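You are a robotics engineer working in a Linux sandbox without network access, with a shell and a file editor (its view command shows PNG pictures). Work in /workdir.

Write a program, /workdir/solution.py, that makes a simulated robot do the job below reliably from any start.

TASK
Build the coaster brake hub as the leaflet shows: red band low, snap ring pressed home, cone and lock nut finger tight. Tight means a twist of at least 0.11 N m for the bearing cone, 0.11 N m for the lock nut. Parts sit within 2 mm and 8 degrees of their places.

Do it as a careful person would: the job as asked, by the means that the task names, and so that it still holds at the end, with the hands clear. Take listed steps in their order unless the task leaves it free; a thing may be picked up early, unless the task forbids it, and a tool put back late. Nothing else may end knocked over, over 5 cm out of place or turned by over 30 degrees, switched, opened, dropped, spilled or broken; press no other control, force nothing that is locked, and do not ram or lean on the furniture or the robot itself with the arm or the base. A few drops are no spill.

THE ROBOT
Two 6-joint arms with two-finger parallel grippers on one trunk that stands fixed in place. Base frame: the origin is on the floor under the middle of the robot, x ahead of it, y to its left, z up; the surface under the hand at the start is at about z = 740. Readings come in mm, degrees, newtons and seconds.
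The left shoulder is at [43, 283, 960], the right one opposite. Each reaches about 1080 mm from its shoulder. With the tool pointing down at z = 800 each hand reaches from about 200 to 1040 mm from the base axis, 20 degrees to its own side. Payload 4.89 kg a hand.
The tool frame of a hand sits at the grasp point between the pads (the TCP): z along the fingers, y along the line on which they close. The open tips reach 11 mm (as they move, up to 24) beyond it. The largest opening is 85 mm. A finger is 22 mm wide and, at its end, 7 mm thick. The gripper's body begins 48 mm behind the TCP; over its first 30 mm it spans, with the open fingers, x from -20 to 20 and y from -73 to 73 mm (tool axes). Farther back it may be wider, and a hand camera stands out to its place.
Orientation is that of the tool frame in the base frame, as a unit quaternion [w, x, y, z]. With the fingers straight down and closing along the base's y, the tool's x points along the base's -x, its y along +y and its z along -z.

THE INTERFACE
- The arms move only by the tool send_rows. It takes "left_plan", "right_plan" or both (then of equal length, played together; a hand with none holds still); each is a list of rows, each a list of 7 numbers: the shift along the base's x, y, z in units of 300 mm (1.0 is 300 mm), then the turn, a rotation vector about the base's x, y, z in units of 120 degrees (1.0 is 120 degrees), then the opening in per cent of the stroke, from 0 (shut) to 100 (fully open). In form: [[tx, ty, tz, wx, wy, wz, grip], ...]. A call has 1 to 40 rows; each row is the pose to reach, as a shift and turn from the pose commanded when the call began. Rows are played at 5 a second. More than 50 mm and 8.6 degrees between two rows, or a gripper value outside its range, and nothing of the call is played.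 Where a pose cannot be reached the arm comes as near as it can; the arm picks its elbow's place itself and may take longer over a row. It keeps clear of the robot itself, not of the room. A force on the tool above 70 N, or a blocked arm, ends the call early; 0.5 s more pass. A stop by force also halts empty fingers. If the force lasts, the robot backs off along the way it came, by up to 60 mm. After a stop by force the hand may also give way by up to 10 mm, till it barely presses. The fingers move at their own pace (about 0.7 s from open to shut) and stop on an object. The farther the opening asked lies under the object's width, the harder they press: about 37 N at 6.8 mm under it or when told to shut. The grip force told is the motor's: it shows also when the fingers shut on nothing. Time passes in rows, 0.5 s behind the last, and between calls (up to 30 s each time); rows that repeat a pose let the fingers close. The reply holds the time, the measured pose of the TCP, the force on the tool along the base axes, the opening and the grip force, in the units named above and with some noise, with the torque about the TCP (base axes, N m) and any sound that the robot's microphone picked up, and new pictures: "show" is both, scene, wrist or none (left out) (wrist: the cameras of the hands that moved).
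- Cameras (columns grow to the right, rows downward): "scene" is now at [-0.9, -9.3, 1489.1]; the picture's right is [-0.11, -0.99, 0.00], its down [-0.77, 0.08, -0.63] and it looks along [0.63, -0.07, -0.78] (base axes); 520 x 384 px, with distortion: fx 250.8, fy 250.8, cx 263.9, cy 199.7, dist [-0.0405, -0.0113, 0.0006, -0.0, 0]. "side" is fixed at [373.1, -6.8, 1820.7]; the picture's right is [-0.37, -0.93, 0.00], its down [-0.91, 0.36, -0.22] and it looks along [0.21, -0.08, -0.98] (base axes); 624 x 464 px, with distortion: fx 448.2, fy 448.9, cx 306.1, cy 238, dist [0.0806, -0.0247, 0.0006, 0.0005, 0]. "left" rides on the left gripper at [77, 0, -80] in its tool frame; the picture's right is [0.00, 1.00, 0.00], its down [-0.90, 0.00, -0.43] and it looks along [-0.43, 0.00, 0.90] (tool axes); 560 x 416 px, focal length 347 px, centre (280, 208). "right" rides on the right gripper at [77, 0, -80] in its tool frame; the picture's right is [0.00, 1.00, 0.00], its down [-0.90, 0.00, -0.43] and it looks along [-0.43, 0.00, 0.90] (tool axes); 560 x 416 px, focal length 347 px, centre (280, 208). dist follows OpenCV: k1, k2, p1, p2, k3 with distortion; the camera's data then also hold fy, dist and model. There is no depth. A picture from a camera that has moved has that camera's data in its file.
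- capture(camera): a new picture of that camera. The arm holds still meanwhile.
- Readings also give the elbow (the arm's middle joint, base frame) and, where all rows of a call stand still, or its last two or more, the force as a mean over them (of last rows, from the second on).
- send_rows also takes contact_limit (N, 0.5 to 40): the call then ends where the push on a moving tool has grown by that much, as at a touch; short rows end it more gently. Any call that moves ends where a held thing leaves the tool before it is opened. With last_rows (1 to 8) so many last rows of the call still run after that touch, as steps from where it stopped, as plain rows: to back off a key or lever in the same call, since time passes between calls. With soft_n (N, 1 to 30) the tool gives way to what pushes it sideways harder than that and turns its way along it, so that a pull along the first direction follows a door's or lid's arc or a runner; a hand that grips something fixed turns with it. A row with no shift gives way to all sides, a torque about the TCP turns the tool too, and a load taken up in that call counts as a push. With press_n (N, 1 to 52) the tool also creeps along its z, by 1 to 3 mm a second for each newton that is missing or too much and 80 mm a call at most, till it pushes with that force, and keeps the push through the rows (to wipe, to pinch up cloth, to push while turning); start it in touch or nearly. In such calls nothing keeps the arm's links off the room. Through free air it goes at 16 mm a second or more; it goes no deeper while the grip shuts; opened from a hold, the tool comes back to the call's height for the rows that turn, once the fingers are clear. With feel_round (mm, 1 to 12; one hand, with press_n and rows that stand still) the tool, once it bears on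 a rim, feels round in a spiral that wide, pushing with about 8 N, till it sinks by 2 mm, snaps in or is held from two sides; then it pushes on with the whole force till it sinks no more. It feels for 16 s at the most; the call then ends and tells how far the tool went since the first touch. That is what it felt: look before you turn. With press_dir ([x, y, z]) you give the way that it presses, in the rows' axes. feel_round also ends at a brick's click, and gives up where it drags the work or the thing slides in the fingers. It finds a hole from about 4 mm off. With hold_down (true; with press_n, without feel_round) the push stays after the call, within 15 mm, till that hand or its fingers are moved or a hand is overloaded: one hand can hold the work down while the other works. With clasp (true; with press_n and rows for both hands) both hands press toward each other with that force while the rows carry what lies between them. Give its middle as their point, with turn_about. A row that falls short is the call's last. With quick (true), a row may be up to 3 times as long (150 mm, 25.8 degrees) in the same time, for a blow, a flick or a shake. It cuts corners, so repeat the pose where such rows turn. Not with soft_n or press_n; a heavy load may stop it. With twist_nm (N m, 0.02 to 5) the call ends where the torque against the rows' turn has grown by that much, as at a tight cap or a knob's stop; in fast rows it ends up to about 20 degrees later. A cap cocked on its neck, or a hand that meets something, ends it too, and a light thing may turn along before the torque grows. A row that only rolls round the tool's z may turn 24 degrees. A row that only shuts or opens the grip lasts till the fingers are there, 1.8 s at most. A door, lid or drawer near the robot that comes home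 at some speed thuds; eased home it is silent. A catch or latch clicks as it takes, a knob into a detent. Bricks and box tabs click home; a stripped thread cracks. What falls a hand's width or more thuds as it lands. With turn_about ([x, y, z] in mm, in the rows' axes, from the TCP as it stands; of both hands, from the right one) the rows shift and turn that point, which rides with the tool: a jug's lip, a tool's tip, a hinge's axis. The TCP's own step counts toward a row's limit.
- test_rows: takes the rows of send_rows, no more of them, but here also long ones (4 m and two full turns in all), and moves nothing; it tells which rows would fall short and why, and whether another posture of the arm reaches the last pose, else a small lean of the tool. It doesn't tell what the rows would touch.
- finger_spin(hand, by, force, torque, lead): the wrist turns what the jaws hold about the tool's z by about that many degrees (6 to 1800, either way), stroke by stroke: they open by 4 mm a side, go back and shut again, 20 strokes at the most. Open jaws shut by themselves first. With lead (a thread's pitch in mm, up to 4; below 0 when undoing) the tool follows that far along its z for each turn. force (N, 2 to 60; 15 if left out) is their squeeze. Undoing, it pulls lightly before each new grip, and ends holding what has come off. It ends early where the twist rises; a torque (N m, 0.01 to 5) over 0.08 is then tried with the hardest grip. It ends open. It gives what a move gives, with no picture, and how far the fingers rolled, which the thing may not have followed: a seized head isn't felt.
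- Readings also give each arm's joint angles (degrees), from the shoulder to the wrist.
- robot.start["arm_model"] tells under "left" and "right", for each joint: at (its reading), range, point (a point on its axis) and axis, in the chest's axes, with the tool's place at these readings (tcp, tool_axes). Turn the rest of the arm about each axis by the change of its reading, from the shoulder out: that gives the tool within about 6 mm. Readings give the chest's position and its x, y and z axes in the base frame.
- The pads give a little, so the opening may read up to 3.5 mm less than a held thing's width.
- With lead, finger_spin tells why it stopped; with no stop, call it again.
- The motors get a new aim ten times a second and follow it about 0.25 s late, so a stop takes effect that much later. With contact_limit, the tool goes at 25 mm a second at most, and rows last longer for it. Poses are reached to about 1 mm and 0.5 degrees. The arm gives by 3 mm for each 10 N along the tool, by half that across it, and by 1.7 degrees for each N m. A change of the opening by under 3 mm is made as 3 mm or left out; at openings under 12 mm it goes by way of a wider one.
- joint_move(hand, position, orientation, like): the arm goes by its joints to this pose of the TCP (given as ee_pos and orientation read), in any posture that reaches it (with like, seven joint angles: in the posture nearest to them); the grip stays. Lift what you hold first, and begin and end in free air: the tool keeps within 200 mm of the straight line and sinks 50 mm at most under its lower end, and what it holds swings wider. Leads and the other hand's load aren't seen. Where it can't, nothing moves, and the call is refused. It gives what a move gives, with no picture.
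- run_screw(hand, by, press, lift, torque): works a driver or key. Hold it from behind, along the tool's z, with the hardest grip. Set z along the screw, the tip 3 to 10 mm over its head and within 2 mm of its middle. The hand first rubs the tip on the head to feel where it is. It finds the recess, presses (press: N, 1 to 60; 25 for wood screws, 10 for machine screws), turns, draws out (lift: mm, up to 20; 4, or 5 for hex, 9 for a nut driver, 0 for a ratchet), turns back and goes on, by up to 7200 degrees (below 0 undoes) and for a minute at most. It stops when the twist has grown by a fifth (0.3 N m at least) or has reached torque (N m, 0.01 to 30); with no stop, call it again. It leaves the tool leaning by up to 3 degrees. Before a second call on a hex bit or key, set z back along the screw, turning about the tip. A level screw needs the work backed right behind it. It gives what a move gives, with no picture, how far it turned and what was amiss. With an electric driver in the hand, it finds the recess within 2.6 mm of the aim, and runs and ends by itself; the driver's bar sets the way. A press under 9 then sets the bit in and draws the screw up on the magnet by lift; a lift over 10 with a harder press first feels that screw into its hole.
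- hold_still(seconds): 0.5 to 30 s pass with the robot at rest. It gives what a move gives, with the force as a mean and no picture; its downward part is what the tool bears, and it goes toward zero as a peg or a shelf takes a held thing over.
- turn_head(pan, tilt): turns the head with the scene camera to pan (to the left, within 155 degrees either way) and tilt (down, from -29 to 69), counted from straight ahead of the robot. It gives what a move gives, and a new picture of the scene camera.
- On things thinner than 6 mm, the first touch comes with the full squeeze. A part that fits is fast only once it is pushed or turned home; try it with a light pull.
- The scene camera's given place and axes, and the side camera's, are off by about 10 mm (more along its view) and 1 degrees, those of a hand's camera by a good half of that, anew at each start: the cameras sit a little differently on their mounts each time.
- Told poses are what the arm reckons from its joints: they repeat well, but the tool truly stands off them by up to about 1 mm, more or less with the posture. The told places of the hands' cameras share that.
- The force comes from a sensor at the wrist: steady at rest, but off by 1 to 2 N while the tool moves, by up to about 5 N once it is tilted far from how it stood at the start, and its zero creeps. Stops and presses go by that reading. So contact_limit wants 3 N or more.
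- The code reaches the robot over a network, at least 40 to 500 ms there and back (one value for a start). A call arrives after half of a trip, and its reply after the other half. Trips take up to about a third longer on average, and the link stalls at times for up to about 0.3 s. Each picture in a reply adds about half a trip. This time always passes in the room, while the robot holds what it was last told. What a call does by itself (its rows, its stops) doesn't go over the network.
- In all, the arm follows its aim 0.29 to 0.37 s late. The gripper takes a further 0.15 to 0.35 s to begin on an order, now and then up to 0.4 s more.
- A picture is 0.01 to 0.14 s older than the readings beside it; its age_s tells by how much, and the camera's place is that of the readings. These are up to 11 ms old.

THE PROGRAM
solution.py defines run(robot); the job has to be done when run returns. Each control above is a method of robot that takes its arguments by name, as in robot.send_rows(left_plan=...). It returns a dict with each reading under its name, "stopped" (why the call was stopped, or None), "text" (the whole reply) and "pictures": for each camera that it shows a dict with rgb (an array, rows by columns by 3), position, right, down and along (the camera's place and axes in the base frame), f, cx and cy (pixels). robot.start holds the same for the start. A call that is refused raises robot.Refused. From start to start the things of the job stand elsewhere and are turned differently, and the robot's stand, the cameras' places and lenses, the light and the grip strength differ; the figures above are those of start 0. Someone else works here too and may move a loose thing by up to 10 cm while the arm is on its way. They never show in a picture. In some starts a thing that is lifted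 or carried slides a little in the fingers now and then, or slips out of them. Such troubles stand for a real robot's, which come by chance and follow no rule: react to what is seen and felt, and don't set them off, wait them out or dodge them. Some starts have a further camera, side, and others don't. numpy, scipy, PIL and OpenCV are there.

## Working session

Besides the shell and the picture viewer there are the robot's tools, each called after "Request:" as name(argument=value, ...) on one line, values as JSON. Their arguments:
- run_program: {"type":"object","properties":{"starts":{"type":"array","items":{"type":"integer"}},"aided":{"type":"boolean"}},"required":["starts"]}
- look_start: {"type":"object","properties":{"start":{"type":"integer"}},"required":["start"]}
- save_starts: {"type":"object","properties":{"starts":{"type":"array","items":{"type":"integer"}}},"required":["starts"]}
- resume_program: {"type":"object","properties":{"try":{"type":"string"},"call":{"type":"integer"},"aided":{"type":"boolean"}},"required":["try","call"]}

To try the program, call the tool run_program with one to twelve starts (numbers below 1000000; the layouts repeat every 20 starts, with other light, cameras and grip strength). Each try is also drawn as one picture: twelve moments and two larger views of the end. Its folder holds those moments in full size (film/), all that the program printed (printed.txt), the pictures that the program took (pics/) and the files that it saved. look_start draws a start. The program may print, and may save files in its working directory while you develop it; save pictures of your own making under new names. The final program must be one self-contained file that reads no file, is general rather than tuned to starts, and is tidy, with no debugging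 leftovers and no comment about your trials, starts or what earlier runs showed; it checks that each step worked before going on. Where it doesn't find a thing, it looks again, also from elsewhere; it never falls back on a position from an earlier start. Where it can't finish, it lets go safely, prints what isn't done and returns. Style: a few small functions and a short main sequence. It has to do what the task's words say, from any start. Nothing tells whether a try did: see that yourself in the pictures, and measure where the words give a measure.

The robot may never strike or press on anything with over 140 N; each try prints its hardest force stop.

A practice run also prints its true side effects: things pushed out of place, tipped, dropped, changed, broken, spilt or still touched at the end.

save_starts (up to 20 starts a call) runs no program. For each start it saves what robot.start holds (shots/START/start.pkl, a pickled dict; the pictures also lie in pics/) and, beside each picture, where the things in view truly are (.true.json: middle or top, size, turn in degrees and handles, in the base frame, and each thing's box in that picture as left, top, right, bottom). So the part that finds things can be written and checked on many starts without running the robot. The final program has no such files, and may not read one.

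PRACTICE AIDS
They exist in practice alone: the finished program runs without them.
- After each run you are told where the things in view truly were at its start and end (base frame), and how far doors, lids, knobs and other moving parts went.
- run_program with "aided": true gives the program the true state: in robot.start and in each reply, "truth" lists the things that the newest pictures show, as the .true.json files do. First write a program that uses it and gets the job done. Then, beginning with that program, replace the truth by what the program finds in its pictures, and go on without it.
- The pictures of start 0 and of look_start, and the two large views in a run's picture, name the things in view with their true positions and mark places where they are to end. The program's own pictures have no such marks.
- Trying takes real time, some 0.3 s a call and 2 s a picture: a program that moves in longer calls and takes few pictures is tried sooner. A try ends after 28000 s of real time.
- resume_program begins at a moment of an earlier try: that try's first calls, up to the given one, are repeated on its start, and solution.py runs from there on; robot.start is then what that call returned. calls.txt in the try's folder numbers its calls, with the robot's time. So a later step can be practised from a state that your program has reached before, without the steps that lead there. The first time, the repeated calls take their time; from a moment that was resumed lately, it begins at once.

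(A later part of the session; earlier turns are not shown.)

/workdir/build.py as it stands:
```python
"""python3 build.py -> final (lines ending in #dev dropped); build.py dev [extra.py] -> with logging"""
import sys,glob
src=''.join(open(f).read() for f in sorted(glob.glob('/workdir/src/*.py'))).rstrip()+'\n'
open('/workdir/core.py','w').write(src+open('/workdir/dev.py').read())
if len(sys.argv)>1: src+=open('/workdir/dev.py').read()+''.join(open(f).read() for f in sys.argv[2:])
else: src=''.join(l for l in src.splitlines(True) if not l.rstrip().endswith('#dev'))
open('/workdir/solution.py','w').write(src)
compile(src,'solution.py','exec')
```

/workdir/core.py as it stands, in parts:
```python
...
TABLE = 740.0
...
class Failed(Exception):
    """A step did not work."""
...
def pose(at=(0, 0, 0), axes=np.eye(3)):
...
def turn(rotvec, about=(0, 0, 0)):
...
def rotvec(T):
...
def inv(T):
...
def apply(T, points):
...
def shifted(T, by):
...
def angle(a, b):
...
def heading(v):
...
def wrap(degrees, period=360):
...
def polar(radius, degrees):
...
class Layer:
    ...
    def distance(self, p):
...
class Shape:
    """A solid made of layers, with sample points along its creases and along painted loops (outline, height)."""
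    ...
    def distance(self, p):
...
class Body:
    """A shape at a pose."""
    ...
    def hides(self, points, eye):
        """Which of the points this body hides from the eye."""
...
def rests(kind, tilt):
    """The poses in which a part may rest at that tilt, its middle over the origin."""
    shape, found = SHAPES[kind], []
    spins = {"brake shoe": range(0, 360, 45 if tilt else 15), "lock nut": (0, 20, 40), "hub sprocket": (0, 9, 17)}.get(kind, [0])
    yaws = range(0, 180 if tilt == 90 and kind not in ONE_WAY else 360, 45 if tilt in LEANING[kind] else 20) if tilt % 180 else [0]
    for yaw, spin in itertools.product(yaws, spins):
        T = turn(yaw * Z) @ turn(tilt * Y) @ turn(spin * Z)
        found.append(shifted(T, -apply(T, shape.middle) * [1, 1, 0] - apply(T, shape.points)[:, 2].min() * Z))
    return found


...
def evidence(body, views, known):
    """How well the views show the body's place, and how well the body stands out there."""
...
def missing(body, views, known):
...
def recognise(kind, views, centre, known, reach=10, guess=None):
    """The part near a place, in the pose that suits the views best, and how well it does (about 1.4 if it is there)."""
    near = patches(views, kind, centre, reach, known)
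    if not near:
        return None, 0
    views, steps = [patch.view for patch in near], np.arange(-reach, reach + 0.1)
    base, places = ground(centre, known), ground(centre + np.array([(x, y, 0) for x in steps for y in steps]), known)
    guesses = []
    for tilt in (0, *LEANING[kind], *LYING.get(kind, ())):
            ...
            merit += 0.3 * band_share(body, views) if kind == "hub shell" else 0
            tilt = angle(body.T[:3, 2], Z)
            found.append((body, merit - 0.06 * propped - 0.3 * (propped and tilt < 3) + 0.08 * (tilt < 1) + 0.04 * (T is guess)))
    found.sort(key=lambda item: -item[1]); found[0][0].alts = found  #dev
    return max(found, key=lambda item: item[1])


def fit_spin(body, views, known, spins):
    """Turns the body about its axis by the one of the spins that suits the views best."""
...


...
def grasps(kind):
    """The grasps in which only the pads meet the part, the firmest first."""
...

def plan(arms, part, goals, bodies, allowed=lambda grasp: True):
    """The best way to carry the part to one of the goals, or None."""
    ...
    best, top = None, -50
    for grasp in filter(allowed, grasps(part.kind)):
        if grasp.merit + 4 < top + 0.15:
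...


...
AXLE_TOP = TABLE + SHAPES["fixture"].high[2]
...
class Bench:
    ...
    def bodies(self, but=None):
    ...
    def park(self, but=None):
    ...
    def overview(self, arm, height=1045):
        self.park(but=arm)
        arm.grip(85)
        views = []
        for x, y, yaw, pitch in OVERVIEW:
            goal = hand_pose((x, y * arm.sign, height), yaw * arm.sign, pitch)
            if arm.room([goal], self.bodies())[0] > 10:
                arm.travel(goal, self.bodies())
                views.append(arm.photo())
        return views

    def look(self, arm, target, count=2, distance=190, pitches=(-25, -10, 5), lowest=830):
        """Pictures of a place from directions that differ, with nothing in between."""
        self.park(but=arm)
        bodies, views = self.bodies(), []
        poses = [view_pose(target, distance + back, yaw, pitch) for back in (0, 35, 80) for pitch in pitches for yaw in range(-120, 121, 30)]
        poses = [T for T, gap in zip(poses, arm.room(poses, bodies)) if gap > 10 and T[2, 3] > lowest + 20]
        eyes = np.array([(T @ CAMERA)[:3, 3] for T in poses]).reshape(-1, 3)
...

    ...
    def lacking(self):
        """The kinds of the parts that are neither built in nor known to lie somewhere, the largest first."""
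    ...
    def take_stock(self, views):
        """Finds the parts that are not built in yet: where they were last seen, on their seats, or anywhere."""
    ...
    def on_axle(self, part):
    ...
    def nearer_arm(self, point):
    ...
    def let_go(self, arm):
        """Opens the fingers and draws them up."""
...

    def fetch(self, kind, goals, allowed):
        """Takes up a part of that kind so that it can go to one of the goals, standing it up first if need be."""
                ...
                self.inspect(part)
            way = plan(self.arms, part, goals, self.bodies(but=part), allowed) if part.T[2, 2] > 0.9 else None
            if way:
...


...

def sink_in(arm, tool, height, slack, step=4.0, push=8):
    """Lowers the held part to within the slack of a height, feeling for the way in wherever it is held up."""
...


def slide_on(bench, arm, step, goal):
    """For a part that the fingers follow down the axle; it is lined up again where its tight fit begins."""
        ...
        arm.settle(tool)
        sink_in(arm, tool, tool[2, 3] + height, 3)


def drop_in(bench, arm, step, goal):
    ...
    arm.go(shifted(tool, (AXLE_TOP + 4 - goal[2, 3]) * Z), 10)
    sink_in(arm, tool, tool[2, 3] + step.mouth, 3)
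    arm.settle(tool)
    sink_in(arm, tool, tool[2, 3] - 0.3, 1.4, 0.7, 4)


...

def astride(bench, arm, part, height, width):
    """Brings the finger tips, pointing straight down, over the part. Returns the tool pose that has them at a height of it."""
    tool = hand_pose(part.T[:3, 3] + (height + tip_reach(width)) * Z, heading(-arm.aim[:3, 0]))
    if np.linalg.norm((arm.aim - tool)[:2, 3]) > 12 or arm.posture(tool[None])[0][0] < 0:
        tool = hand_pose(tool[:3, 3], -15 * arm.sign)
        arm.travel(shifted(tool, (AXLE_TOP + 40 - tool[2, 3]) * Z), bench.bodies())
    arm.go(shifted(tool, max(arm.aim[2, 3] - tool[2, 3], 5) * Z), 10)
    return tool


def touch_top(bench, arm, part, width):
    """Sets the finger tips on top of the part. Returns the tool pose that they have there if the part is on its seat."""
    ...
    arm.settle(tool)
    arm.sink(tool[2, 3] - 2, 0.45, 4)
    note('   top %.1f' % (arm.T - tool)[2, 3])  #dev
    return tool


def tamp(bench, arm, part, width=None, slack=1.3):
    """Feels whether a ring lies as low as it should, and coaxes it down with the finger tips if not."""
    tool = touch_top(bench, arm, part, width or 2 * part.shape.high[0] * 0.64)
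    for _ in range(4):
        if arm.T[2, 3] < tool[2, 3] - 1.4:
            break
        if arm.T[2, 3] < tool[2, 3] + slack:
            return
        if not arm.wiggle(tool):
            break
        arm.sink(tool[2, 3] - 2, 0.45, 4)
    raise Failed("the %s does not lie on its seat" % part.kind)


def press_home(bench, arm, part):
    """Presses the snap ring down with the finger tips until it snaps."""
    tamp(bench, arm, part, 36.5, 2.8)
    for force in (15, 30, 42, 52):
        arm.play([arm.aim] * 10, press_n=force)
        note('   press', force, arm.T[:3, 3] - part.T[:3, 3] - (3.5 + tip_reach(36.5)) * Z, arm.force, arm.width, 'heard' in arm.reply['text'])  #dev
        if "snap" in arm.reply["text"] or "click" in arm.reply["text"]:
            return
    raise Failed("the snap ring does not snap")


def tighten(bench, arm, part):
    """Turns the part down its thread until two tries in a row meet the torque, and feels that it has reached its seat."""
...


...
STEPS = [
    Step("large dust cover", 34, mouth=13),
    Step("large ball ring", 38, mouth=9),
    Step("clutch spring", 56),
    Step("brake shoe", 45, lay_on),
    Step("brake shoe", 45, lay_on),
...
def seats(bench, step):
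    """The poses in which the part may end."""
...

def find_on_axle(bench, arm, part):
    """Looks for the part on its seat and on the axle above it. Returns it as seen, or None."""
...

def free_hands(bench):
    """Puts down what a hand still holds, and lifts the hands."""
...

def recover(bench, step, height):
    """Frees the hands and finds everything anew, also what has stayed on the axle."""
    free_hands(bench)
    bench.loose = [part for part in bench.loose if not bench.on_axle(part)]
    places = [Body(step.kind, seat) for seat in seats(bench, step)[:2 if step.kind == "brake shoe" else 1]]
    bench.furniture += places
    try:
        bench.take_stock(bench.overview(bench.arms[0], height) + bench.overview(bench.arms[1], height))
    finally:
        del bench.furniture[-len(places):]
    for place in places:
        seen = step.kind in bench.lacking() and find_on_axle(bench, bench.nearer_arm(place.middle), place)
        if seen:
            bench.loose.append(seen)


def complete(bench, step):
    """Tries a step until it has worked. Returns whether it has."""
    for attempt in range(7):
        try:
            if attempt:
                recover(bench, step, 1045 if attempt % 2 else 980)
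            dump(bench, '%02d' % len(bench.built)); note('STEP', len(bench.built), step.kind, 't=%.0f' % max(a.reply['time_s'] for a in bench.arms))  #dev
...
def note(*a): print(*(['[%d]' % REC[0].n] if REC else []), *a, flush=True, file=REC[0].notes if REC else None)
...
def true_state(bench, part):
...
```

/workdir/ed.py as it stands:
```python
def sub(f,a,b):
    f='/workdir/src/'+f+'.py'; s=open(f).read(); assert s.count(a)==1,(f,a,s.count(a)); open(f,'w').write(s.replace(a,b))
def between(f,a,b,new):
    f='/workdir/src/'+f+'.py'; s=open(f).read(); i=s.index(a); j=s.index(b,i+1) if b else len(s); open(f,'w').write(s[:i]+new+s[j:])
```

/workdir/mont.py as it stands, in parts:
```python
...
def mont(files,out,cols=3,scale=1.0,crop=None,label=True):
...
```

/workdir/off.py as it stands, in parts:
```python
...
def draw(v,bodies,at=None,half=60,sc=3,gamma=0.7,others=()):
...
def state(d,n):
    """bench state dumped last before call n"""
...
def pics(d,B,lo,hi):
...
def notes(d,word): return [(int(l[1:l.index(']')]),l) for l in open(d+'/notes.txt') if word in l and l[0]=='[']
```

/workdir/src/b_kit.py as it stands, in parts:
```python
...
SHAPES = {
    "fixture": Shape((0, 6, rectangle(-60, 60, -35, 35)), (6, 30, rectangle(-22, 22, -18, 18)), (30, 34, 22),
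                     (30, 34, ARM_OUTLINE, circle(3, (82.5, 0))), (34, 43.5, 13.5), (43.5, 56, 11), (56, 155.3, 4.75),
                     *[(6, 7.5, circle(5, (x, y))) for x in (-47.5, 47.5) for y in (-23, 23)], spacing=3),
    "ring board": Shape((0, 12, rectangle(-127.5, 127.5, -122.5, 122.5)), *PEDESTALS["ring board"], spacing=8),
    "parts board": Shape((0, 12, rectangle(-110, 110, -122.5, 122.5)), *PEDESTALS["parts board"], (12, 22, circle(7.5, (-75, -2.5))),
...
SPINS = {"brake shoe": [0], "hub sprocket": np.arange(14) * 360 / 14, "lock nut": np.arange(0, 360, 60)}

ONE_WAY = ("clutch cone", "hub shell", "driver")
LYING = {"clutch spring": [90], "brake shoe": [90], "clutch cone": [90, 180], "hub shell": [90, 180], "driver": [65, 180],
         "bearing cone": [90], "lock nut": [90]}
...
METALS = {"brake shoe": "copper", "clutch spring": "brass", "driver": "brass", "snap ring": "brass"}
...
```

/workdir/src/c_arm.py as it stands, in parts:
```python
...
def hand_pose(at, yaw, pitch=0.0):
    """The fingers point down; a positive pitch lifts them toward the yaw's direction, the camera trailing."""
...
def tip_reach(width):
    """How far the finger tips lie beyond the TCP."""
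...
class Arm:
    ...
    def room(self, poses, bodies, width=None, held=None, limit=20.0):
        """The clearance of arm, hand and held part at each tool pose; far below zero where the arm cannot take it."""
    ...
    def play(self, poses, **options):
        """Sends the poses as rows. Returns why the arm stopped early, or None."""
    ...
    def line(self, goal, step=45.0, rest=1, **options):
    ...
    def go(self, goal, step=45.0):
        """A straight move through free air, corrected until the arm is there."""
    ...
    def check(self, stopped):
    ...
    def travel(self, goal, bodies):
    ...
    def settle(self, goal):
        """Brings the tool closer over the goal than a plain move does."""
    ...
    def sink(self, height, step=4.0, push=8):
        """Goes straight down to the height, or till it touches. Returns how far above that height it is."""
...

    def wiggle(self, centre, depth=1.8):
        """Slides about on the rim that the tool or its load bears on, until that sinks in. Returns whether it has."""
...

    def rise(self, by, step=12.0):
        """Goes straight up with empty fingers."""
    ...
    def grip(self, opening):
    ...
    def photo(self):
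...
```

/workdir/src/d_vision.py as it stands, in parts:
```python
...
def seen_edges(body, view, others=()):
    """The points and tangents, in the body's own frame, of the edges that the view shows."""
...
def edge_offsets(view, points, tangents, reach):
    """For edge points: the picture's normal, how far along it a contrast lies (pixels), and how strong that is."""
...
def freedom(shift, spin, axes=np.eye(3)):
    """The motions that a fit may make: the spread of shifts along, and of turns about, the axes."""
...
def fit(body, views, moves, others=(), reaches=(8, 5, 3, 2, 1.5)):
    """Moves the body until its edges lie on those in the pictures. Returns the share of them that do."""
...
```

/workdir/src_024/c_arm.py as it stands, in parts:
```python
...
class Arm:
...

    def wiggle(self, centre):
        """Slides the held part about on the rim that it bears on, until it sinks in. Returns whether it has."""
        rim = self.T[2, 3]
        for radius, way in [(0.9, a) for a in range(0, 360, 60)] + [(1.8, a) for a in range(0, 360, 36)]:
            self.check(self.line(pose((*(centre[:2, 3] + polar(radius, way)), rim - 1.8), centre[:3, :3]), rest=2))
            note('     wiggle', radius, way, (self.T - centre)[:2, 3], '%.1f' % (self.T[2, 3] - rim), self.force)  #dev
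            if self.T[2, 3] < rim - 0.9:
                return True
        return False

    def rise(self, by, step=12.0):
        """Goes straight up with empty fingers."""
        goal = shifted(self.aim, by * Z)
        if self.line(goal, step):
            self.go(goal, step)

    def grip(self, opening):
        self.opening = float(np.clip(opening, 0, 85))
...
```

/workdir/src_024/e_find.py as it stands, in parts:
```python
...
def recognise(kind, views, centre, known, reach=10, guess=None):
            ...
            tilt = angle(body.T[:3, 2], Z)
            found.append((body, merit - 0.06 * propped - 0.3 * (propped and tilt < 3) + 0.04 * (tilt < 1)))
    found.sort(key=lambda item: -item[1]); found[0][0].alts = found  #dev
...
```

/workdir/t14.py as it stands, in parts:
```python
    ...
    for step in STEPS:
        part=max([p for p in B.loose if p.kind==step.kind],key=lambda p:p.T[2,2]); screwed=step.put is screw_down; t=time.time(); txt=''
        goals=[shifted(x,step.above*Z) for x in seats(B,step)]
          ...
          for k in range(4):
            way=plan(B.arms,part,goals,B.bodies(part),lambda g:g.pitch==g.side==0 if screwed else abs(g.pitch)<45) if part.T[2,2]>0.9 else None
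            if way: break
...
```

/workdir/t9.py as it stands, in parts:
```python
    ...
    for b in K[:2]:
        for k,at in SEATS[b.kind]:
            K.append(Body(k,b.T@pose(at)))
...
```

```bash
cd /workdir && python3 - <<'E'
from ed import *
between('c_arm','    def wiggle(','    def rise(','''    def wiggle(self, centre):
        """Slides about on the rim that the tool or its load bears on, until that sinks in or is held from all sides.
        Returns whether it has sunk."""
        rim, free = self.T[2, 3], self.force[:2]
        for radius, count in ((0.9, 6), (1.8, 10), (2.7, 12)):
            blocked = 0
            for way in np.arange(count) * 360 / count:
                self.check(self.line(pose((*(centre[:2, 3] + polar(radius, way)), rim - 1.8), centre[:3, :3]), rest=2))
                note('     wiggle', radius, way, (self.T - centre)[:2, 3], '%.1f' % (self.T[2, 3] - rim), self.force)  #dev
                if self.T[2, 3] < rim - 0.8:
                    return True
                blocked += np.linalg.norm(self.force[:2] - free) > 5
            if blocked > count / 2:
                break
        return False

''')
sub('b_kit','\nONE_WAY = (','PHASES = {"lock nut": (0, 20, 40), "hub sprocket": (0, 9, 17)}\n\nONE_WAY = (')
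sub('e_find','''{"brake shoe": range(0, 360, 45 if tilt else 15), "lock nut": (0, 20, 40), "hub sprocket": (0, 9, 17)}.get(kind, [0])''','''range(0, 360, 45 if tilt else 15) if kind == "brake shoe" else PHASES.get(kind, [0])''')
sub('g_bench','''        arm.grip(85)
        views = []
''','''        views = []
''')
sub('g_bench','''                arm.travel(goal, self.bodies())
                views.append(arm.photo())
        return views

    def look''','''                arm.travel(goal, self.bodies())
                if arm.opening < 85:
                    arm.grip(85)
                views.append(arm.photo())
        return views

    def look''')
sub('g_bench','''        poses = [T for T, gap in zip(poses, arm.room(poses, bodies)) if gap > 10 and T[2, 3] > lowest + 20]''','''        gaps = np.minimum(arm.room(poses, bodies), arm.room(poses, bodies, 70))
        poses = [T for T, gap in zip(poses, gaps) if gap > 10 and T[2, 3] > 850]''')
sub('g_bench',', pitches=(-25, -10, 5), lowest=830):',', pitches=(-25, -10, 5)):')
between('h_job','def sink_in(','def slide_on(','''def sink_in(arm, tool, height):
    """Lowers the held part to a height, feeling for the way in wherever it is held up."""
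    for spin in (0, 3.5, -3.5, 0):
        if arm.sink(height) < 3:
            return
        arm.wiggle(turn(spin * Z, (tool @ arm.held.T)[:3, 3]) @ tool)
    if arm.sink(height) > 3:
        raise Failed("the %s does not go down" % arm.held.kind)


''')
sub('h_job','sink_in(arm, tool, tool[2, 3] + height, 3)','sink_in(arm, tool, tool[2, 3] + height)')
sub('h_job','''    sink_in(arm, tool, tool[2, 3] + step.mouth, 3)
    arm.settle(tool)
    sink_in(arm, tool, tool[2, 3] - 0.3, 1.4, 0.7, 4)
''','''    sink_in(arm, tool, tool[2, 3] + step.mouth)
    arm.settle(tool)
    if arm.sink(tool[2, 3] - 0.7, 0.7, 4) > 1.1:
        arm.wiggle(tool)
''')
between('h_job','def astride(','def touch_top(','''def astride(bench, arm, part, height, width):
    """Brings the finger tips, pointing straight down, over the part. Returns the tool pose that has them at a height of it."""
    easy = -20 * arm.sign
    tool = hand_pose(part.T[:3, 3] + (height + tip_reach(width)) * Z, easy + wrap(heading(-arm.aim[:3, 0]) - easy, 60))
    if np.linalg.norm((arm.aim - tool)[:2, 3]) > 20:
        arm.travel(shifted(tool, (AXLE_TOP + 40 - tool[2, 3]) * Z), bench.bodies())
    arm.go(shifted(tool, max(arm.aim[2, 3] - tool[2, 3], 3) * Z), 10)
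    return tool


''')
between('h_job','def tamp(','def tighten(','''def tamp(bench, arm, part, width=None, slack=1.3):
    """Feels whether a ring lies as low as it should, and coaxes it down with the finger tips if not. Returns as touch_top."""
    tool = touch_top(bench, arm, part, width or 1.28 * part.shape.high[0])
    for _ in range(3):
        if arm.T[2, 3] > tool[2, 3] + slack and arm.wiggle(tool):
            arm.sink(tool[2, 3] - 2.5, 0.45, 4)
    if not -1.3 < arm.T[2, 3] - tool[2, 3] <= slack:
        raise Failed("the %s does not lie on its seat" % part.kind)
    return tool


def press_home(bench, arm, part):
    """Presses the snap ring down with the finger tips until it snaps."""
    tool = tamp(bench, arm, part, 36.5, 2.8)
    for force in (15, 30, 42, 52):
        arm.play([arm.aim] * 10, press_n=force)
        note('   press', force, (arm.T - tool)[:3, 3], arm.force, arm.width, 'heard' in arm.reply['text'])  #dev
        if "snap" in arm.reply["text"] or "click" in arm.reply["text"]:
            return
    arm.rise(20, 5)
    if (touch_top(bench, arm, part, 36.5) - arm.T)[2, 3] < -0.6:
        raise Failed("the snap ring does not snap")


''')
sub('h_job','''    tool = tamp(bench, arm, part, 36.5, 2.8)
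''','''    tool = tamp(bench, arm, part, 36.5, 2.8)  #dev
''') if 0 else None
sub('h_job','''    arm.sink(tool[2, 3] - 2, 0.45, 4)
    note('   top''','''    arm.sink(tool[2, 3] - 2.5, 0.45, 4)
    note('   top''')
between('h_job','def find_on_axle(','def free_hands(','''def find_on_axle(bench, views, part):
    """Looks for the part on its seat and on the axle above it. Returns it as seen, or None."""
    others, trials = bench.bodies(but=part), []
    for lift, spin in itertools.product(np.arange(0, AXLE_TOP - part.T[2, 3], 4), PHASES.get(part.kind, [0])):
        if lift > 10 and max(trials[:3], key=lambda trial: trial[0])[0] > 0.45:
            break
        seen, free = Body(part.kind, shifted(part.T, lift * Z) @ turn(spin * Z)), 2 if lift else 0.7
        trials.append((fit(seen, views, freedom([1.5, 1.5, free], [2 * free, 2 * free, 4]), others) - 0.08 * bool(lift), seen))
    share, seen = max(trials, key=lambda trial: trial[0])
    note('  seated %.2f' % share, np.array([t[0] for t in trials[:5]]), seen.middle - part.middle, rotvec(seen.T @ inv(part.T)), np.array(evidence(seen, views, others)), true_state(bench, part))  #dev
    return seen if share > 0.3 and not missing(seen, views, others) else None


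def near_seat(seen, seat, above=0.0):
    off = (seen.T - seat)[:3, 3]
    return np.hypot(*off[:2]) < 3 and -3 < off[2] < above + 3 and angle(seen.T[:3, 2], Z) < 7


def check_seated(bench, arm, part):
    """Looks whether the part is on its seat; in doubt, the other arm looks too."""
    bench.built.append(part)
    try:
        for arm in (arm, bench.arms[arm is bench.arms[0]]):
            seen = find_on_axle(bench, bench.look(arm, part.middle, 2, 160, (-5, 10, 25)), part)
            if seen and near_seat(seen, part.T):
                return
    finally:
        bench.built.pop()
    raise Failed("the %s is not on its seat" % part.kind)


def put_on(bench, step):
    """Puts the step's part on the axle, unless it is there already. Returns the arm to go on with, and the seat."""
    for part in filter(bench.on_axle, bench.loose):
        seat = min(seats(bench, step), key=lambda seat: np.linalg.norm(seat - part.T))
        if part.kind == step.kind and near_seat(part, seat, step.above * (step.then is tighten)):
            bench.loose.remove(part)
            arm = bench.nearer_arm(part.middle)
            bench.park(but=arm)
            return arm, seat
    if step.first and not any(map(bench.on_axle, bench.loose)):
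        step.first(bench)
    goals = [shifted(seat, step.above * Z) for seat in seats(bench, step)]
    way = bench.fetch(step.kind, goals, lambda grasp: abs(grasp.pitch) < 45)
    step.put(bench, way.arm, step, way.goal)
    bench.let_go(way.arm)
    return way.arm, shifted(way.goal, -step.above * Z)


def install(bench, step):
    """One try at a step. Its end is felt with the finger tips where they go on working, and looked at elsewhere."""
    arm, seat = put_on(bench, step)
    part = Body(step.kind, seat)
    if step.then:
        step.then(bench, arm, part)
        arm.rise(8, 5)
        arm.grip(arm.width + 8)
        arm.rise(40)
    else:
        check_seated(bench, arm, part)
    bench.built.append(part)


''')
between('h_job','def recover(','def complete(','''def recover(bench, step, height):
    """Frees the hands and finds everything anew, also a part that has stayed on the axle."""
    free_hands(bench)
    bench.loose = [part for part in bench.loose if not bench.on_axle(part)]
    column = Body("column", bench.fixture.T, Shape((step.height, AXLE_TOP - TABLE + 10, SHAPES[step.kind].high[0]), spacing=8))
    bench.furniture.append(column)
    try:
        bench.take_stock(bench.overview(bench.arms[0], height) + bench.overview(bench.arms[1], height))
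        if step.kind not in bench.lacking():
            return
        views = bench.look(bench.nearer_arm(column.middle), column.middle, 3, 190, (-5, 10, 25))
    finally:
        bench.furniture.pop()
    for seat in seats(bench, step)[:2 if step.kind == "brake shoe" else 1]:
        seen = step.kind in bench.lacking() and find_on_axle(bench, views, Body(step.kind, seat))
        if seen:
            if seen.kind == "hub sprocket":
                fit_spin(seen, views, bench.bodies(), SPINS[seen.kind])
            bench.loose.append(seen)


''')
sub('g_bench','def fetch(self, kind, goals, allowed):','def fetch(self, kind, goals):')
sub('g_bench','self.bodies(but=part), allowed) if','self.bodies(but=part), 45) if')
sub('h_job','bench.fetch(step.kind, goals, lambda grasp: abs(grasp.pitch) < 45)','bench.fetch(step.kind, goals)')
sub('f_plan','allowed=lambda grasp: True):','steepest=180):')
sub('f_plan','for grasp in filter(allowed, grasps(part.kind)):','for grasp in [grasp for grasp in grasps(part.kind) if abs(grasp.pitch) < steepest]:')
E
sed -i 's/; screwed=step.put is screw_down//; s/,lambda g:g.pitch==g.side==0 if screwed else abs(g.pitch)<45)/,45)/' t14.py
sed -i 's/for k,at in SEATS/for k,at,_ in SEATS/' t9.py
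python3 build.py dev && (python3 t9.py 20 21 22 24 26 28 > /tmp/a.txt 2>&1 & python3 t9.py 29 30 33 36 37 39 > /tmp/b.txt 2>&1; wait; cat /tmp/a.txt /tmp/b.txt | cut -c1-260)
```

```text
== 20 fix [ 551. -160.] 90 leaf [array([-0.,  1.])] pb [array([ 0.2, -0.7])] seats 1.1
  20s shel 1.58 | driv 1.53 | cone 1.60 | shoe 1.60 | shoe 1.56 | cone 1.69 | spri 1.38
== 21 fix [649. -60.] 90 leaf [array([-0., -0.])] pb [array([-0.9,  0.4])] seats 1.4
  22s shel 1.49 | driv 1.27 | cone 1.41 | shoe 1.57 | shoe 1.48 | cone 1.55 | spri 1.31
== 22 fix [700. -11.] 90 leaf [] pb [array([-1.2,  0.3])] seats 1.5
  16s shel 1.37 | driv 1.49 | cone 1.51 | shoe 1.41 | shoe 1.43 | cone 1.41 | spri 1.20
== 24 fix [551. -10.] 90 leaf [array([1., 0.])] pb [array([ 0.6, -0.6])] seats 1.5
  19s shel 1.32 | driv 1.28 | cone 1.37 | shoe 1.45 | shoe 1.39 | cone 1.51 | spri 1.11 (1.09/89)
== 26 fix [651.  40.] 90 leaf [array([ 2., -1.])] pb [array([ 0.4, -0.8])] seats 0.8
  22s shel 1.21 | driv 1.52 | cone 1.45 | shoe 1.55 (1.54/91) | shoe 1.48 [ 1.57  0.18 -1.94] tilt 89/90 | cone 1.61 | spri 1.23
== 28 fix [ 600. -109.] 90 leaf [array([-2., -1.])] pb [array([-0.7,  0.4])] seats 1.6
  20s shel 1.46 | driv 1.47 | cone 1.57 | shoe 1.57 | shoe 1.56 | cone 1.58 | spri 1.32
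== 29 fix [649.  40.] 90 leaf [array([-1., -1.])] pb [array([-1.1,  0.6])] seats 1.8
  16s shel 1.39 | driv 1.42 | cone 1.68 | shoe 1.55 | shoe 1.38 | cone 1.53 | spri 1.33
== 30 fix [600.  41.] 90 leaf [array([-1.,  2.])] pb [array([-0.9,  0.7])] seats 1.5
  20s shel 1.40 | driv 1.54 | cone 1.57 | shoe 1.59 | shoe 1.43 | cone 1.55 | spri 1.26
== 33 fix [550. -60.] 90 leaf [array([-2.,  2.])] pb [array([-0.2,  1. ])] seats 1.2
  24s shel 1.47 | driv 1.54 | cone 1.61 | shoe 1.60 | shoe 1.51 | cone 1.64 [0.14 0.64 0.5 ] tilt 0/180 | spri 1.22
== 36 fix [600.  40.] 90 leaf [array([-1.,  1.])] pb [array([-0.1,  0.1])] seats 1.4
  20s shel 1.50 | driv 1.46 | cone 1.57 | shoe 1.59 | shoe 1.45 | cone 1.63 | spri 1.38
== 37 fix [ 701. -110.] 90 leaf [array([-1.,  0.])] pb [array([0. , 0.3])] seats 1.0
  25s shel 1.32 | driv 1.48 | cone 1.60 | shoe 1.51 | shoe 1.51 | cone 1.61 | spri 1.43
== 39 fix [ 600. -109.] 90 leaf [array([-1.,  1.])] pb [array([-0.4,  1.4])] seats 2.1
  19s shel 1.34 | driv 1.53 | cone 1.58 | shoe 1.63 | shoe 1.51 | cone 1.57 | spri 1.35
```

```bash
cd /workdir && python3 - <<'E'
from ed import *
sub('e_find','merit - 0.06 * propped','merit - 0.14 * propped')
sub('e_find','+ 0.08 * (tilt < 1)','+ 0.04 * (tilt < 1)')
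E
python3 build.py dev; cat > t21.py <<'E'
from off import *
import sys,core
core.note=lambda *a:None
for d in sys.argv[1:]:
    out=[]
    for n,l in notes(d,'inspect'):
        B=state(d,n); kind=STEPS[len(B.built)].kind; V=pics(d,B,n-7,n)[-2:]
        at=np.array(re.findall(r'\[([^\]]*)\]',l)[1].split(),float)
        part=min([p for p in B.loose if p.kind==kind],key=lambda p:np.linalg.norm(p.middle-at))
        if np.linalg.norm(part.middle-at)>8 or kind in ('brake shoe','driver','clutch cone'): continue
        b,m=recognise(kind,V,part.middle,B.bodies(but=part),guess=part.T)
        alt=[x for x in b.alts if angle(x[0].T[:3,2],Z)>2.5]
        out.append('%d:%.2f/%.0f(%.2f/%.0f)'%(len(B.built),m,angle(b.T[:3,2],Z),alt[0][1] if alt else 0,angle(alt[0][0].T[:3,2],Z) if alt else 0))
    print(d[-7:],' '.join(out),flush=True)
E
(python3 t21.py runs/024_start{0,3,5} > /tmp/a.txt 2>&1 & python3 t21.py runs/024_start{7,11,14} > /tmp/b.txt 2>&1; wait; cat /tmp/a.txt /tmp/b.txt | cut -c1-300)
```

```text
_start0 0:1.51/0(1.14/25) 1:1.40/0(1.10/10) 2:1.24/0(1.05/7) 2:1.28/0(1.03/7) 2:1.29/0(1.02/7) 6:1.42/0(1.33/180) 7:1.36/0(1.08/10) 9:1.44/0(1.13/10) 10:1.54/0(0.64/34) 11:1.19/0(0.93/3) 12:1.34/0(0.99/31) 13:1.67/0(1.45/3) 14:1.38/7(1.38/7)
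_start3 0:1.58/0(1.40/5) 1:1.42/0(1.11/9) 2:1.43/0(1.18/6) 6:1.37/0(1.29/180) 7:1.39/0(1.01/18) 9:1.48/0(1.16/8) 10:1.54/0(0.66/32) 11:1.31/0(1.00/6) 12:1.37/0(0.99/34)
_start5 0:1.54/0(1.35/4) 1:1.38/0(1.06/12) 2:1.45/0(1.26/4) 6:1.47/0(1.39/180) 6:1.36/0(1.28/180)
_start7 0:1.55/0(1.52/4) 1:1.39/0(1.06/11) 2:1.44/0(1.20/7) 6:1.31/0(1.24/180) 7:1.34/0(1.05/11) 9:1.57/0(1.30/3) 10:1.54/0(0.71/27) 10:1.55/0(0.00/0) 10:1.50/0(0.00/0) 11:1.23/0(1.05/5) 12:1.30/0(0.95/14) 13:1.42/0(1.16/5) 14:1.29/11(1.29/11)
start11 0:1.50/0(1.44/4) 1:1.48/0(1.20/7) 2:1.37/0(1.12/6) 6:1.40/0(1.31/180) 7:1.43/0(1.17/8) 9:1.46/0(1.17/9) 10:1.58/0(1.02/14) 11:1.35/0(1.26/3) 12:1.39/0(1.02/31) 13:1.62/0(1.36/9) 14:1.42/11(1.42/11)
start14 0:1.53/0(1.37/4) 1:1.36/0(1.04/9) 2:1.47/0(1.18/4) 6:1.35/0(1.27/180) 7:1.35/0(1.07/11) 9:1.50/0(1.03/27) 10:1.50/0(0.60/35) 11:1.16/0(0.95/15) 12:1.24/0(1.01/31) 12:1.23/0(1.04/28) 13:1.65/0(1.39/10) 14:1.42/12(1.42/12)
```

```bash
cd /workdir && cat > t22.py <<'E'
from off import *
import sys,core
core.note=lambda *a:None; core.true_state=lambda *a:0
for d in sys.argv[1:]:
    out=[];neg=[]
    for n,l in notes(d,'seated'):
        B=state(d,n); k=len(B.built); step=STEPS[k]; V=pics(d,B,n-8,n)[-2:]
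        if '[]' in l or k>12: continue
        c=np.array(re.findall(r'\(\[([^\]]*)\]',l)[-1].split(','),float)
        seat=min(seats(B,step),key=lambda T:np.linalg.norm(Body(step.kind,T).middle-c))
        B.loose=[p for p in B.loose if p.kind!=step.kind]; part=Body(step.kind,seat)
        if not step.then:
            s=find_on_axle(B,V,part); out.append('%d:%s'%(k,s and '%.1f/%.1f/%.0f'%(np.hypot(*(s.T-seat)[:2,3]),(s.T-seat)[2,3],angle(s.T[:3,2],Z))))
        B.built.append(part); nxt=STEPS[k+1]
        s=find_on_axle(B,V,Body(nxt.kind,seats(B,nxt)[0]))
        if s: neg.append('%d:z%+.0f e%.2f'%(k+1,s.T[2,3]-TABLE-nxt.height,evidence(s,V,B.bodies())[1]))
    print(d[-7:],' '.join(out),'\n    false:',neg,flush=True)
E
(python3 t22.py runs/024_start{0,3} > /tmp/c.txt 2>&1 & python3 t22.py runs/024_start{7,14} > /tmp/d.txt 2>&1; wait; cat /tmp/c.txt /tmp/d.txt | cut -c1-300)
```

```text
_start0 1:None 2:None 3:1.6/0.1/1 4:2.5/0.0/1 5:None 6:None 8:0.3/-0.4/1 9:0.5/-0.3/0 10:None 
    false: ['3:z-0 e0.00', '9:z-0 e-0.00', '12:z+0 e0.00', '13:z-1 e-0.00']
_start3 1:None 2:3.1/-0.1/0 3:1.2/0.2/0 4:1.3/0.0/1 5:None 6:None 8:0.7/-0.8/1 9:0.2/-0.1/0 10:None 
    false: ['2:z-0 e-0.00', '3:z+0 e-0.00', '11:z-0 e-0.00', '12:z-0 e0.00', '13:z-0 e-0.00']
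_start7 1:None 2:None 2:0.7/0.3/0 3:3.1/0.3/0 4:2.3/0.1/1 5:0.1/-0.3/0 6:None 8:0.4/-1.1/1 9:1.2/0.0/0 10:None 
    false: ['3:z+0 e-0.00', '9:z-0 e0.01', '11:z+0 e-0.00', '12:z-0 e0.00', '13:z-0 e0.01']
start14 1:None 2:None 3:0.9/0.1/1 4:3.4/0.4/0 5:None 6:None 8:0.9/-0.4/0 9:0.7/-0.1/0 10:None 
    false: ['2:z-0 e-0.00', '3:z+0 e-0.00', '9:z-0 e0.00', '11:z-0 e-0.00', '12:z-0 e0.00', '13:z+0 e-0.00', '13:z+0 e-0.00']
```

```bash
cd /workdir && sed -i 's/B=state(d,n); k=len/B=state(d,n-1); k=len/' t22.py && (python3 t22.py runs/024_start{0,3} > /tmp/c.txt 2>&1 & python3 t22.py runs/024_start{7,14} > /tmp/d.txt 2>&1; wait; cat /tmp/c.txt /tmp/d.txt | cut -c1-300); cat > t19.py <<'E'
from off import *
ims=[]
for d in ('runs/024_start14','runs/024_start11'):
    n=notes(d,'inspect')[-1][0]; B=state(d,n); V=pics(d,B,n-7,n)[-2:]
    print([t for t in V[0].truth if t['name']=='lock nut'])
    part=[p for p in B.loose if p.kind=='lock nut'][0]
    b,m=recognise('lock nut',V,part.middle,B.bodies(but=part),guess=part.T)
    print([(round(m,2),x.middle,round(angle(x.T[:3,2],Z)),round(heading(x.T[:3,0]))) for x,m in b.alts])
    ims+=[draw(v,[b],half=35,sc=5) for v in V]
mont(ims,'v/m.png',4,1.0)
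E
python3 t19.py | cut -c1-700
```

```text
_start0 0:0.5/0.1/2 1:1.1/0.2/1 2:0.4/0.2/0 3:0.8/-0.4/1 4:1.2/-0.9/1 5:0.6/-0.8/0 6:0.7/-0.4/0 8:0.7/-0.3/0 9:1.6/0.0/0 10:0.5/0.0/0 
    false: ['3:z+0 e-0.00', '4:z+0 e-0.00', '8:z-0 e-0.00', '9:z-0 e0.00', '12:z-0 e0.00', '13:z-0 e-0.00']
_start3 0:0.5/-0.2/0 1:2.3/-0.2/0 2:0.3/-0.1/0 3:1.0/-0.7/1 4:0.5/-0.8/0 5:0.5/-1.2/1 6:0.4/-1.3/0 8:0.5/-0.3/0 9:0.3/-0.0/0 10:0.9/-0.5/0 
    false: ['2:z-0 e-0.00', '3:z+0 e-0.00', '4:z+0 e-0.00', '7:z-0 e-0.00', '8:z-1 e0.00', '9:z-0 e-0.00', '12:z+0 e0.00']
_start7 0:0.5/-1.6/4 1:0.9/-0.1/0 2:0.7/0.3/0 2:0.9/-0.3/1 3:0.6/-0.9/1 4:1.3/-0.1/0 5:0.7/-1.0/0 6:1.1/-0.5/0 8:0.5/-0.3/0 9:1.1/0.1/1 10:0.7/-0.3/0 
    false: ['3:z+0 e-0.00', '3:z+0 e0.00', '4:z+0 e-0.00', '5:z-0 e0.02', '8:z-1 e-0.00', '9:z+0 e-0.00', '12:z+0 e0.00', '13:z-0 e0.01']
start14 0:0.3/-0.1/0 1:1.3/0.2/0 2:0.8/-0.2/1 3:0.6/-0.6/1 4:0.7/-0.4/0 5:0.4/-0.6/0 6:1.2/-0.5/0 8:1.0/-0.4/1 9:0.7/0.4/0 10:1.2/0.7/0 
    false: ['3:z+0 e-0.00', '4:z+0 e-0.00', '7:z-0 e-0.00', '8:z-0 e-0.00', '9:z-0 e0.00', '13:z+0 e-0.00', '13:z-0 e-0.00']
[{'name': 'lock nut', 'centre': [571.0, -382.0, 762.0], 'size': [19.0, 22.0, 8.0], 'yaw': -97.0, 'tilt': 0, 'foot_top_z': [758.0, 766.0]}]
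[(np.float64(1.42), array([ 571.86, -380.68,  761.35]), 12, -125), (np.float64(1.42), array([ 571.72, -380.66,  761.22]), 9, -128), (np.float64(1.42), array([ 571.94, -380.9 ,  761.42]), 12, 173), (np.float64(1.31), array([ 570.89, -380.85,  762.  ]), 0, -91), (np.float64(1.14), array([ 572.03, -381.05,  756.  ]), 0, 0), (np.float64(1.14), array([ 571.16, -380.8 ,  761.68]), 3, -92), (np.float64(1.13), array([ 572.1 , -381.29,  756.  ]), 0, 45), (np.float64(1.01), array([ 571.97, -381.18,  756.  ]), 0, 21)]
[{'name': 'lock nut', 'centre': [535.0, -455.0, 762.0], 'size': [19.0, 22.0, 8.0], 'yaw': -110.0, 'tilt': 0, 'foot_top_z': [758.0, 766.0]}]
[(np.float64(1.42), array([ 535.57, -453.51,  761.51]), 11, -140), (np.float64(1.36), array([ 535.44, -453.17,  761.44]), 10, -139), (np.float64(1.35), array([ 535.16, -452.99,  761.34]), 10, -83), (np.float64(1.28), array([ 534.72, -453.46,  762.  ]), 0, -111), (np.float64(1.12), array([ 535.58, -453.97,  756.  ]), 0, 39), (np.float64(1.0), array([ 535.78, -453.8 ,  756.  ]), 0, 25), (np.float64(0.99), array([ 535.76, -453.69,  756.  ]), 0, -4), (np.float64(0.83), array([ 534.83, -453.46,  761.51]), 1, -111)]
```

View /workdir/v/m.png

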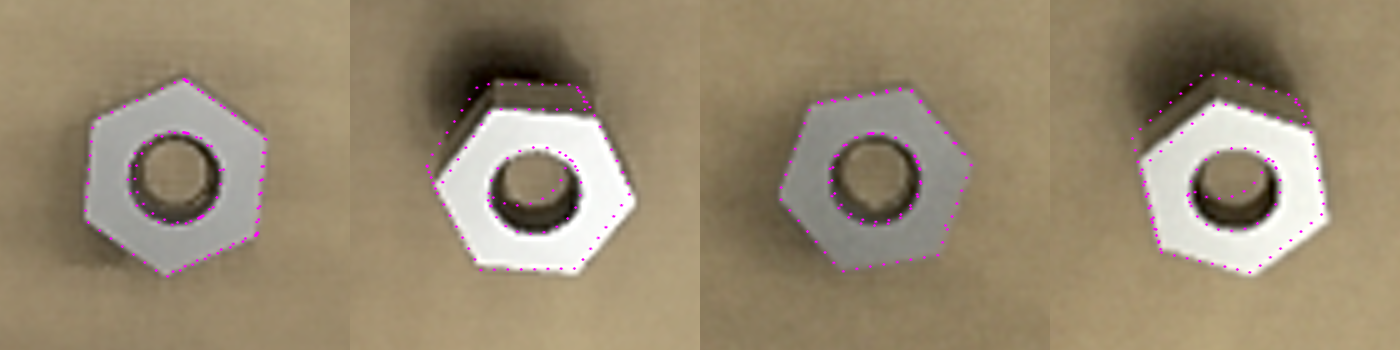

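```bash
cd /workdir && python3 - <<'E'
from ed import *
sub('e_find','''            tilt = angle(body.T[:3, 2], Z)
''','''            tilt = angle(body.T[:3, 2], Z)
            merit += 0.2 * (T is guess and tilt < 1 and T[2, 3] > base[2] + 4 and not propped)
''')
sub('e_find','def fit_spin(','''def shining_through(body, views, others):
    """The share of the other bodies' edges that are to be seen although the body should hide them."""
    shares = [0.25] * 5
    for other in others:
        if other.distance(apply(body.T, body.shape.points)).min() < 20:
            rest, other = [cover for cover in others if cover is not other], Body(other.kind, other.T, other.shape)
            fit(other, views, freedom([0.5, 0.5, 0.5], [0, 0, 0]), rest, (3, 2, 1.5))
            for view in views:
                points, tangents = seen_edges(other, view, rest)
                hidden = body.hides(apply(other.T, points), view.eye)
                if hidden.any():
                    _, offset, strength = edge_offsets(view, apply(other.T, points[hidden]), tangents[hidden] @ other.T[:3, :3].T, 1.5)
                    shares.extend(strength * np.exp(-0.5 * (offset / 0.8) ** 2))
    body.nhid = len(shares)  #dev
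    return np.mean(shares)


def fit_spin(''')
sub('h_job','''    return seen if share > 0.3 and not missing(seen, views, others) else None''','''    seen.share = share; seen.through = shining_through(seen, views, others)  #dev
    return seen''')
E
python3 build.py dev; cat > t22.py <<'E'
from off import *
import sys,core
core.note=lambda *a:None; core.true_state=lambda *a:0
for d in sys.argv[1:]:
    for n,l in notes(d,'seated'):
        B=state(d,n-1); k=len(B.built); step=STEPS[k]; V=pics(d,B,n-8,n)[-2:]
        if '[]' in l or k>13: continue
        c=np.array(re.findall(r'\(\[([^\]]*)\]',l)[-1].split(','),float)
        seat=min(seats(B,step),key=lambda T:np.linalg.norm(Body(step.kind,T).middle-c))
        B.loose=[p for p in B.loose if p.kind!=step.kind]; part=Body(step.kind,seat)
        s=find_on_axle(B,V,part); print('P',k,'%.2f %.2f %d %.0f'%(s.share,s.through,s.nhid,s.T[2,3]-seat[2,3]))
        B.built.append(part); nxt=STEPS[k+1]
        s=find_on_axle(B,V,Body(nxt.kind,seats(B,nxt)[0])); print('N',k+1,'%.2f %.2f %d %.0f'%(s.share,s.through,s.nhid,s.T[2,3]-TABLE-nxt.height),flush=True)
E
cat > t23.py <<'E'
import collections
R=collections.defaultdict(list)
for f in ('/tmp/c.txt','/tmp/d.txt'):
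    for l in open(f):
        p=l.split()
        if p[0] in 'PN': R[int(p[1]),p[0]].append('%d-%d%s'%(float(p[2])*100,float(p[3])*100,'' if abs(int(p[5]))<2 else '@'+p[5]))
        else: print(l,end='')
for k in range(15): print(k,'P',*R[k,'P'],'| N',*R[k,'N'])
E
(python3 t22.py runs/024_start{0,3,11} > /tmp/c.txt 2>&1 & python3 t22.py runs/024_start{7,14,12} > /tmp/d.txt 2>&1; wait; python3 t23.py)
```

```text
0 P 64-17 68-14 56-15@-2 56-14@-2 60-8 70-11 | N
1 P 40-36 38-25 39-41 39-30 39-27 39-38 | N 26-55 25-48 27-43 24-35 24-39 27-55
2 P 65-52 69-36 63-39 59-51 67-24 65-49 69-24 | N 26-56 38-35 24-71@25 25-42 26-45 28-47@5
3 P 60-18 44-16 56-9 56-18 56-20 42-20 | N 42-53 34-35 38-52 41-44 32-44 39-53 33-47
4 P 68-10 50-9 62-14 70-19 57-10 41-8 | N 41-52 39-33 28-25@101 41-51 47-51 38-42
5 P 76-7 73-8 73-21 67-14 70-18 57-9@-2 | N 24-26@88 21-56 32-53 36-63 22-51 17-42
6 P 77-15 70-14 73-19 77-14 74-19 59-17 | N 14-54 11-53 11-53 13-52 11-55 9-45
7 P 60-34 45-27 61-25 52-26 45-21 56-28 | N 26-74@5 32-72 28-77 27-72 33-72 26-60
8 P 68-27 71-23 65-26 63-21 68-34 55-21 | N 38-65 37-45 35-52 33-51 32-38 42-51
9 P 68-15 63-17 63-19 67-14 56-14 62-17 | N 35-64 31-64 36-63 33-63 33-65 28-53
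10 P 56-9 60-11 59-11 59-11 55-9 54-10 | N 17-49 20-59 21-63 21-62 18-55 21-53
11 P 50-37 47-46 54-52 52-49 54-41 50-45 | N 21-43 22-37 24-40 17-44 26-19 23-17
12 P 62-38 54-42 60-36 48-37 56-57 | N 32-42 32-44 39-66 39-57 30-35 39-33
13 P 66-9 57-6 56-9 70-10 | N 43-64 50-53 47-57 40-45 47-56
14 P | N 26-68 20-54 24-55 22-69
```

```bash
cd /workdir && python3 - <<'E'
from ed import *
sub('h_job','''    seen.share = share; seen.through = shining_through(seen, views, others)  #dev
    return seen''','''    alike = [body for body in others if METALS.get(body.kind) == METALS.get(part.kind)]
    note('    through %.2f' % shining_through(seen, views, others), np.array(evidence(seen, views, alike)))  #dev
    return seen if share - shining_through(seen, views, others) / 2 > 0.15 and not missing(seen, views, alike) else None''')
sub('h_job',', np.array(evidence(seen, views, others)), true_state',', true_state')
sub('e_find','    body.nhid = len(shares)  #dev\n','')
E
python3 build.py dev; cat > t22.py <<'E'
from off import *
import sys,core
core.note=lambda *a:None; core.true_state=lambda *a:0
for d in sys.argv[1:]:
    out=[]
    for n,l in notes(d,'seated'):
        B=state(d,n-1); k=len(B.built); step=STEPS[k]; V=pics(d,B,n-8,n)[-2:]
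        if '[]' in l or k not in (1,2,3,4,8,10,11): continue
        c=np.array(re.findall(r'\(\[([^\]]*)\]',l)[-1].split(','),float)
        seat=min(seats(B,step),key=lambda T:np.linalg.norm(Body(step.kind,T).middle-c))
        B.loose=[p for p in B.loose if p.kind!=step.kind]; part=Body(step.kind,seat)
        s=find_on_axle(B,V,part); out.append('P%d:%s'%(k,s and '%.2f'%evidence(s,V,[b for b in B.bodies() if METALS.get(b.kind)==METALS.get(s.kind)])[1]))
        B.built.append(part); nxt=STEPS[k+1]
        s=find_on_axle(B,V,Body(nxt.kind,seats(B,nxt)[0])); out+=['N%d!'%(k+1)]*bool(s)
    print(*out,flush=True)
E
(python3 t22.py runs/024_start{0,3,11} > /tmp/c.txt 2>&1 & python3 t22.py runs/024_start{7,14,12} > /tmp/d.txt 2>&1; wait; cat /tmp/c.txt /tmp/d.txt);  (python3 t14.py 21 22 24 26 28 29 > /tmp/a.txt 2>&1 & python3 t14.py 30 33 36 37 39 > /tmp/b.txt 2>&1; wait; cat /tmp/a.txt /tmp/b.txt | cut -c1-300)
```

```text
P1:-0.00 P2:0.36 P3:0.37 P4:0.70 P8:0.63 P10:0.30 P11:0.51
P1:-0.00 P2:0.39 P3:0.38 P4:0.80 P8:0.67 P10:0.26 P11:0.49
P1:-0.00 P2:0.40 P3:0.80 N4! P4:0.61 P8:0.68 P10:0.28 P11:0.37
P1:-0.00 P2:0.40 P2:0.41 P3:0.37 P4:0.54 P8:0.68 P10:0.35 P11:0.44
P1:-0.00 P2:0.39 P3:0.39 P4:0.82 P8:0.67 P10:0.35 N11! P11:0.51
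P1:-0.00 P2:0.39 P3:0.37 P4:0.79 P8:0.66 P10:0.45 P11:0.54 N12!
21 l-28 l-28 r-28 r14 r-14 r0 r0 l0 <l28 tilt 65->0 tool 37/28>r0 l0 l0 l0 l0 r0 r0
22 l-28 l-28 <r14 tilt 89->0 tool 76/14>r-28 r-14 r-28 r-28 l0 l0 l0 l0 l0 l0 l0 r0 r0
24 l-28 l-28 <r14 tilt 89->0 tool 76/14>r-28 r14 r-14 <r28 tilt 89->0 tool 62/28>r-28 r0 l0 r0 l0 l0 l0 l0 r0 r0
26 l-28 l-28 r-28 FAIL brake shoe <l-64 tilt 90->0 tool 27/64>r-14(9s) r-28 r0 l0 l0 l0 l0 l0 l0 l0 r0
28 r-28 l-28 r-28 r-28 <r42 tilt 89->0 tool 48/42>r-14 r-28 r0 l0 r0 l0 r0 r0 l0 r0 r0
29 l-28 l-28 l-28 l-14 r-14 r0 <r-42 tilt 89->0 tool 48/42>r0 l0 r0 l0 l0 l0 l0 r0 r0
30 l-28 l-28 l-28(9s) l-14 <r28 tilt 89->0 tool 62/28>r-14 l-28 l0 l0 r0 l0 l0 l0 l0 r0 r0
33 l-28 l-28 l-28 r-28 FAIL brake shoe r-28 r0 l0 r0 l0 l0 l0 l0 r0 r0
36 l-28 l-28 r-28 l-14 <r-42 tilt 90->0 tool 47/42>r14 l-28 l0 l0 r0 l0 l0 l0 l0 r0 r0
37 l-28 l-28 r-28 r28 r14 r0 r0 l0 r0 l0 r0 l0 l0 r0 r0
39 r-28 l-28 r-28 r-14 <r-52 tilt 90->0 tool 37/52>r14 r-28 <l-42 tilt 89->0 tool 48/42>r0 l0 r0 l0 r0 l0 l0 r0 r0
```

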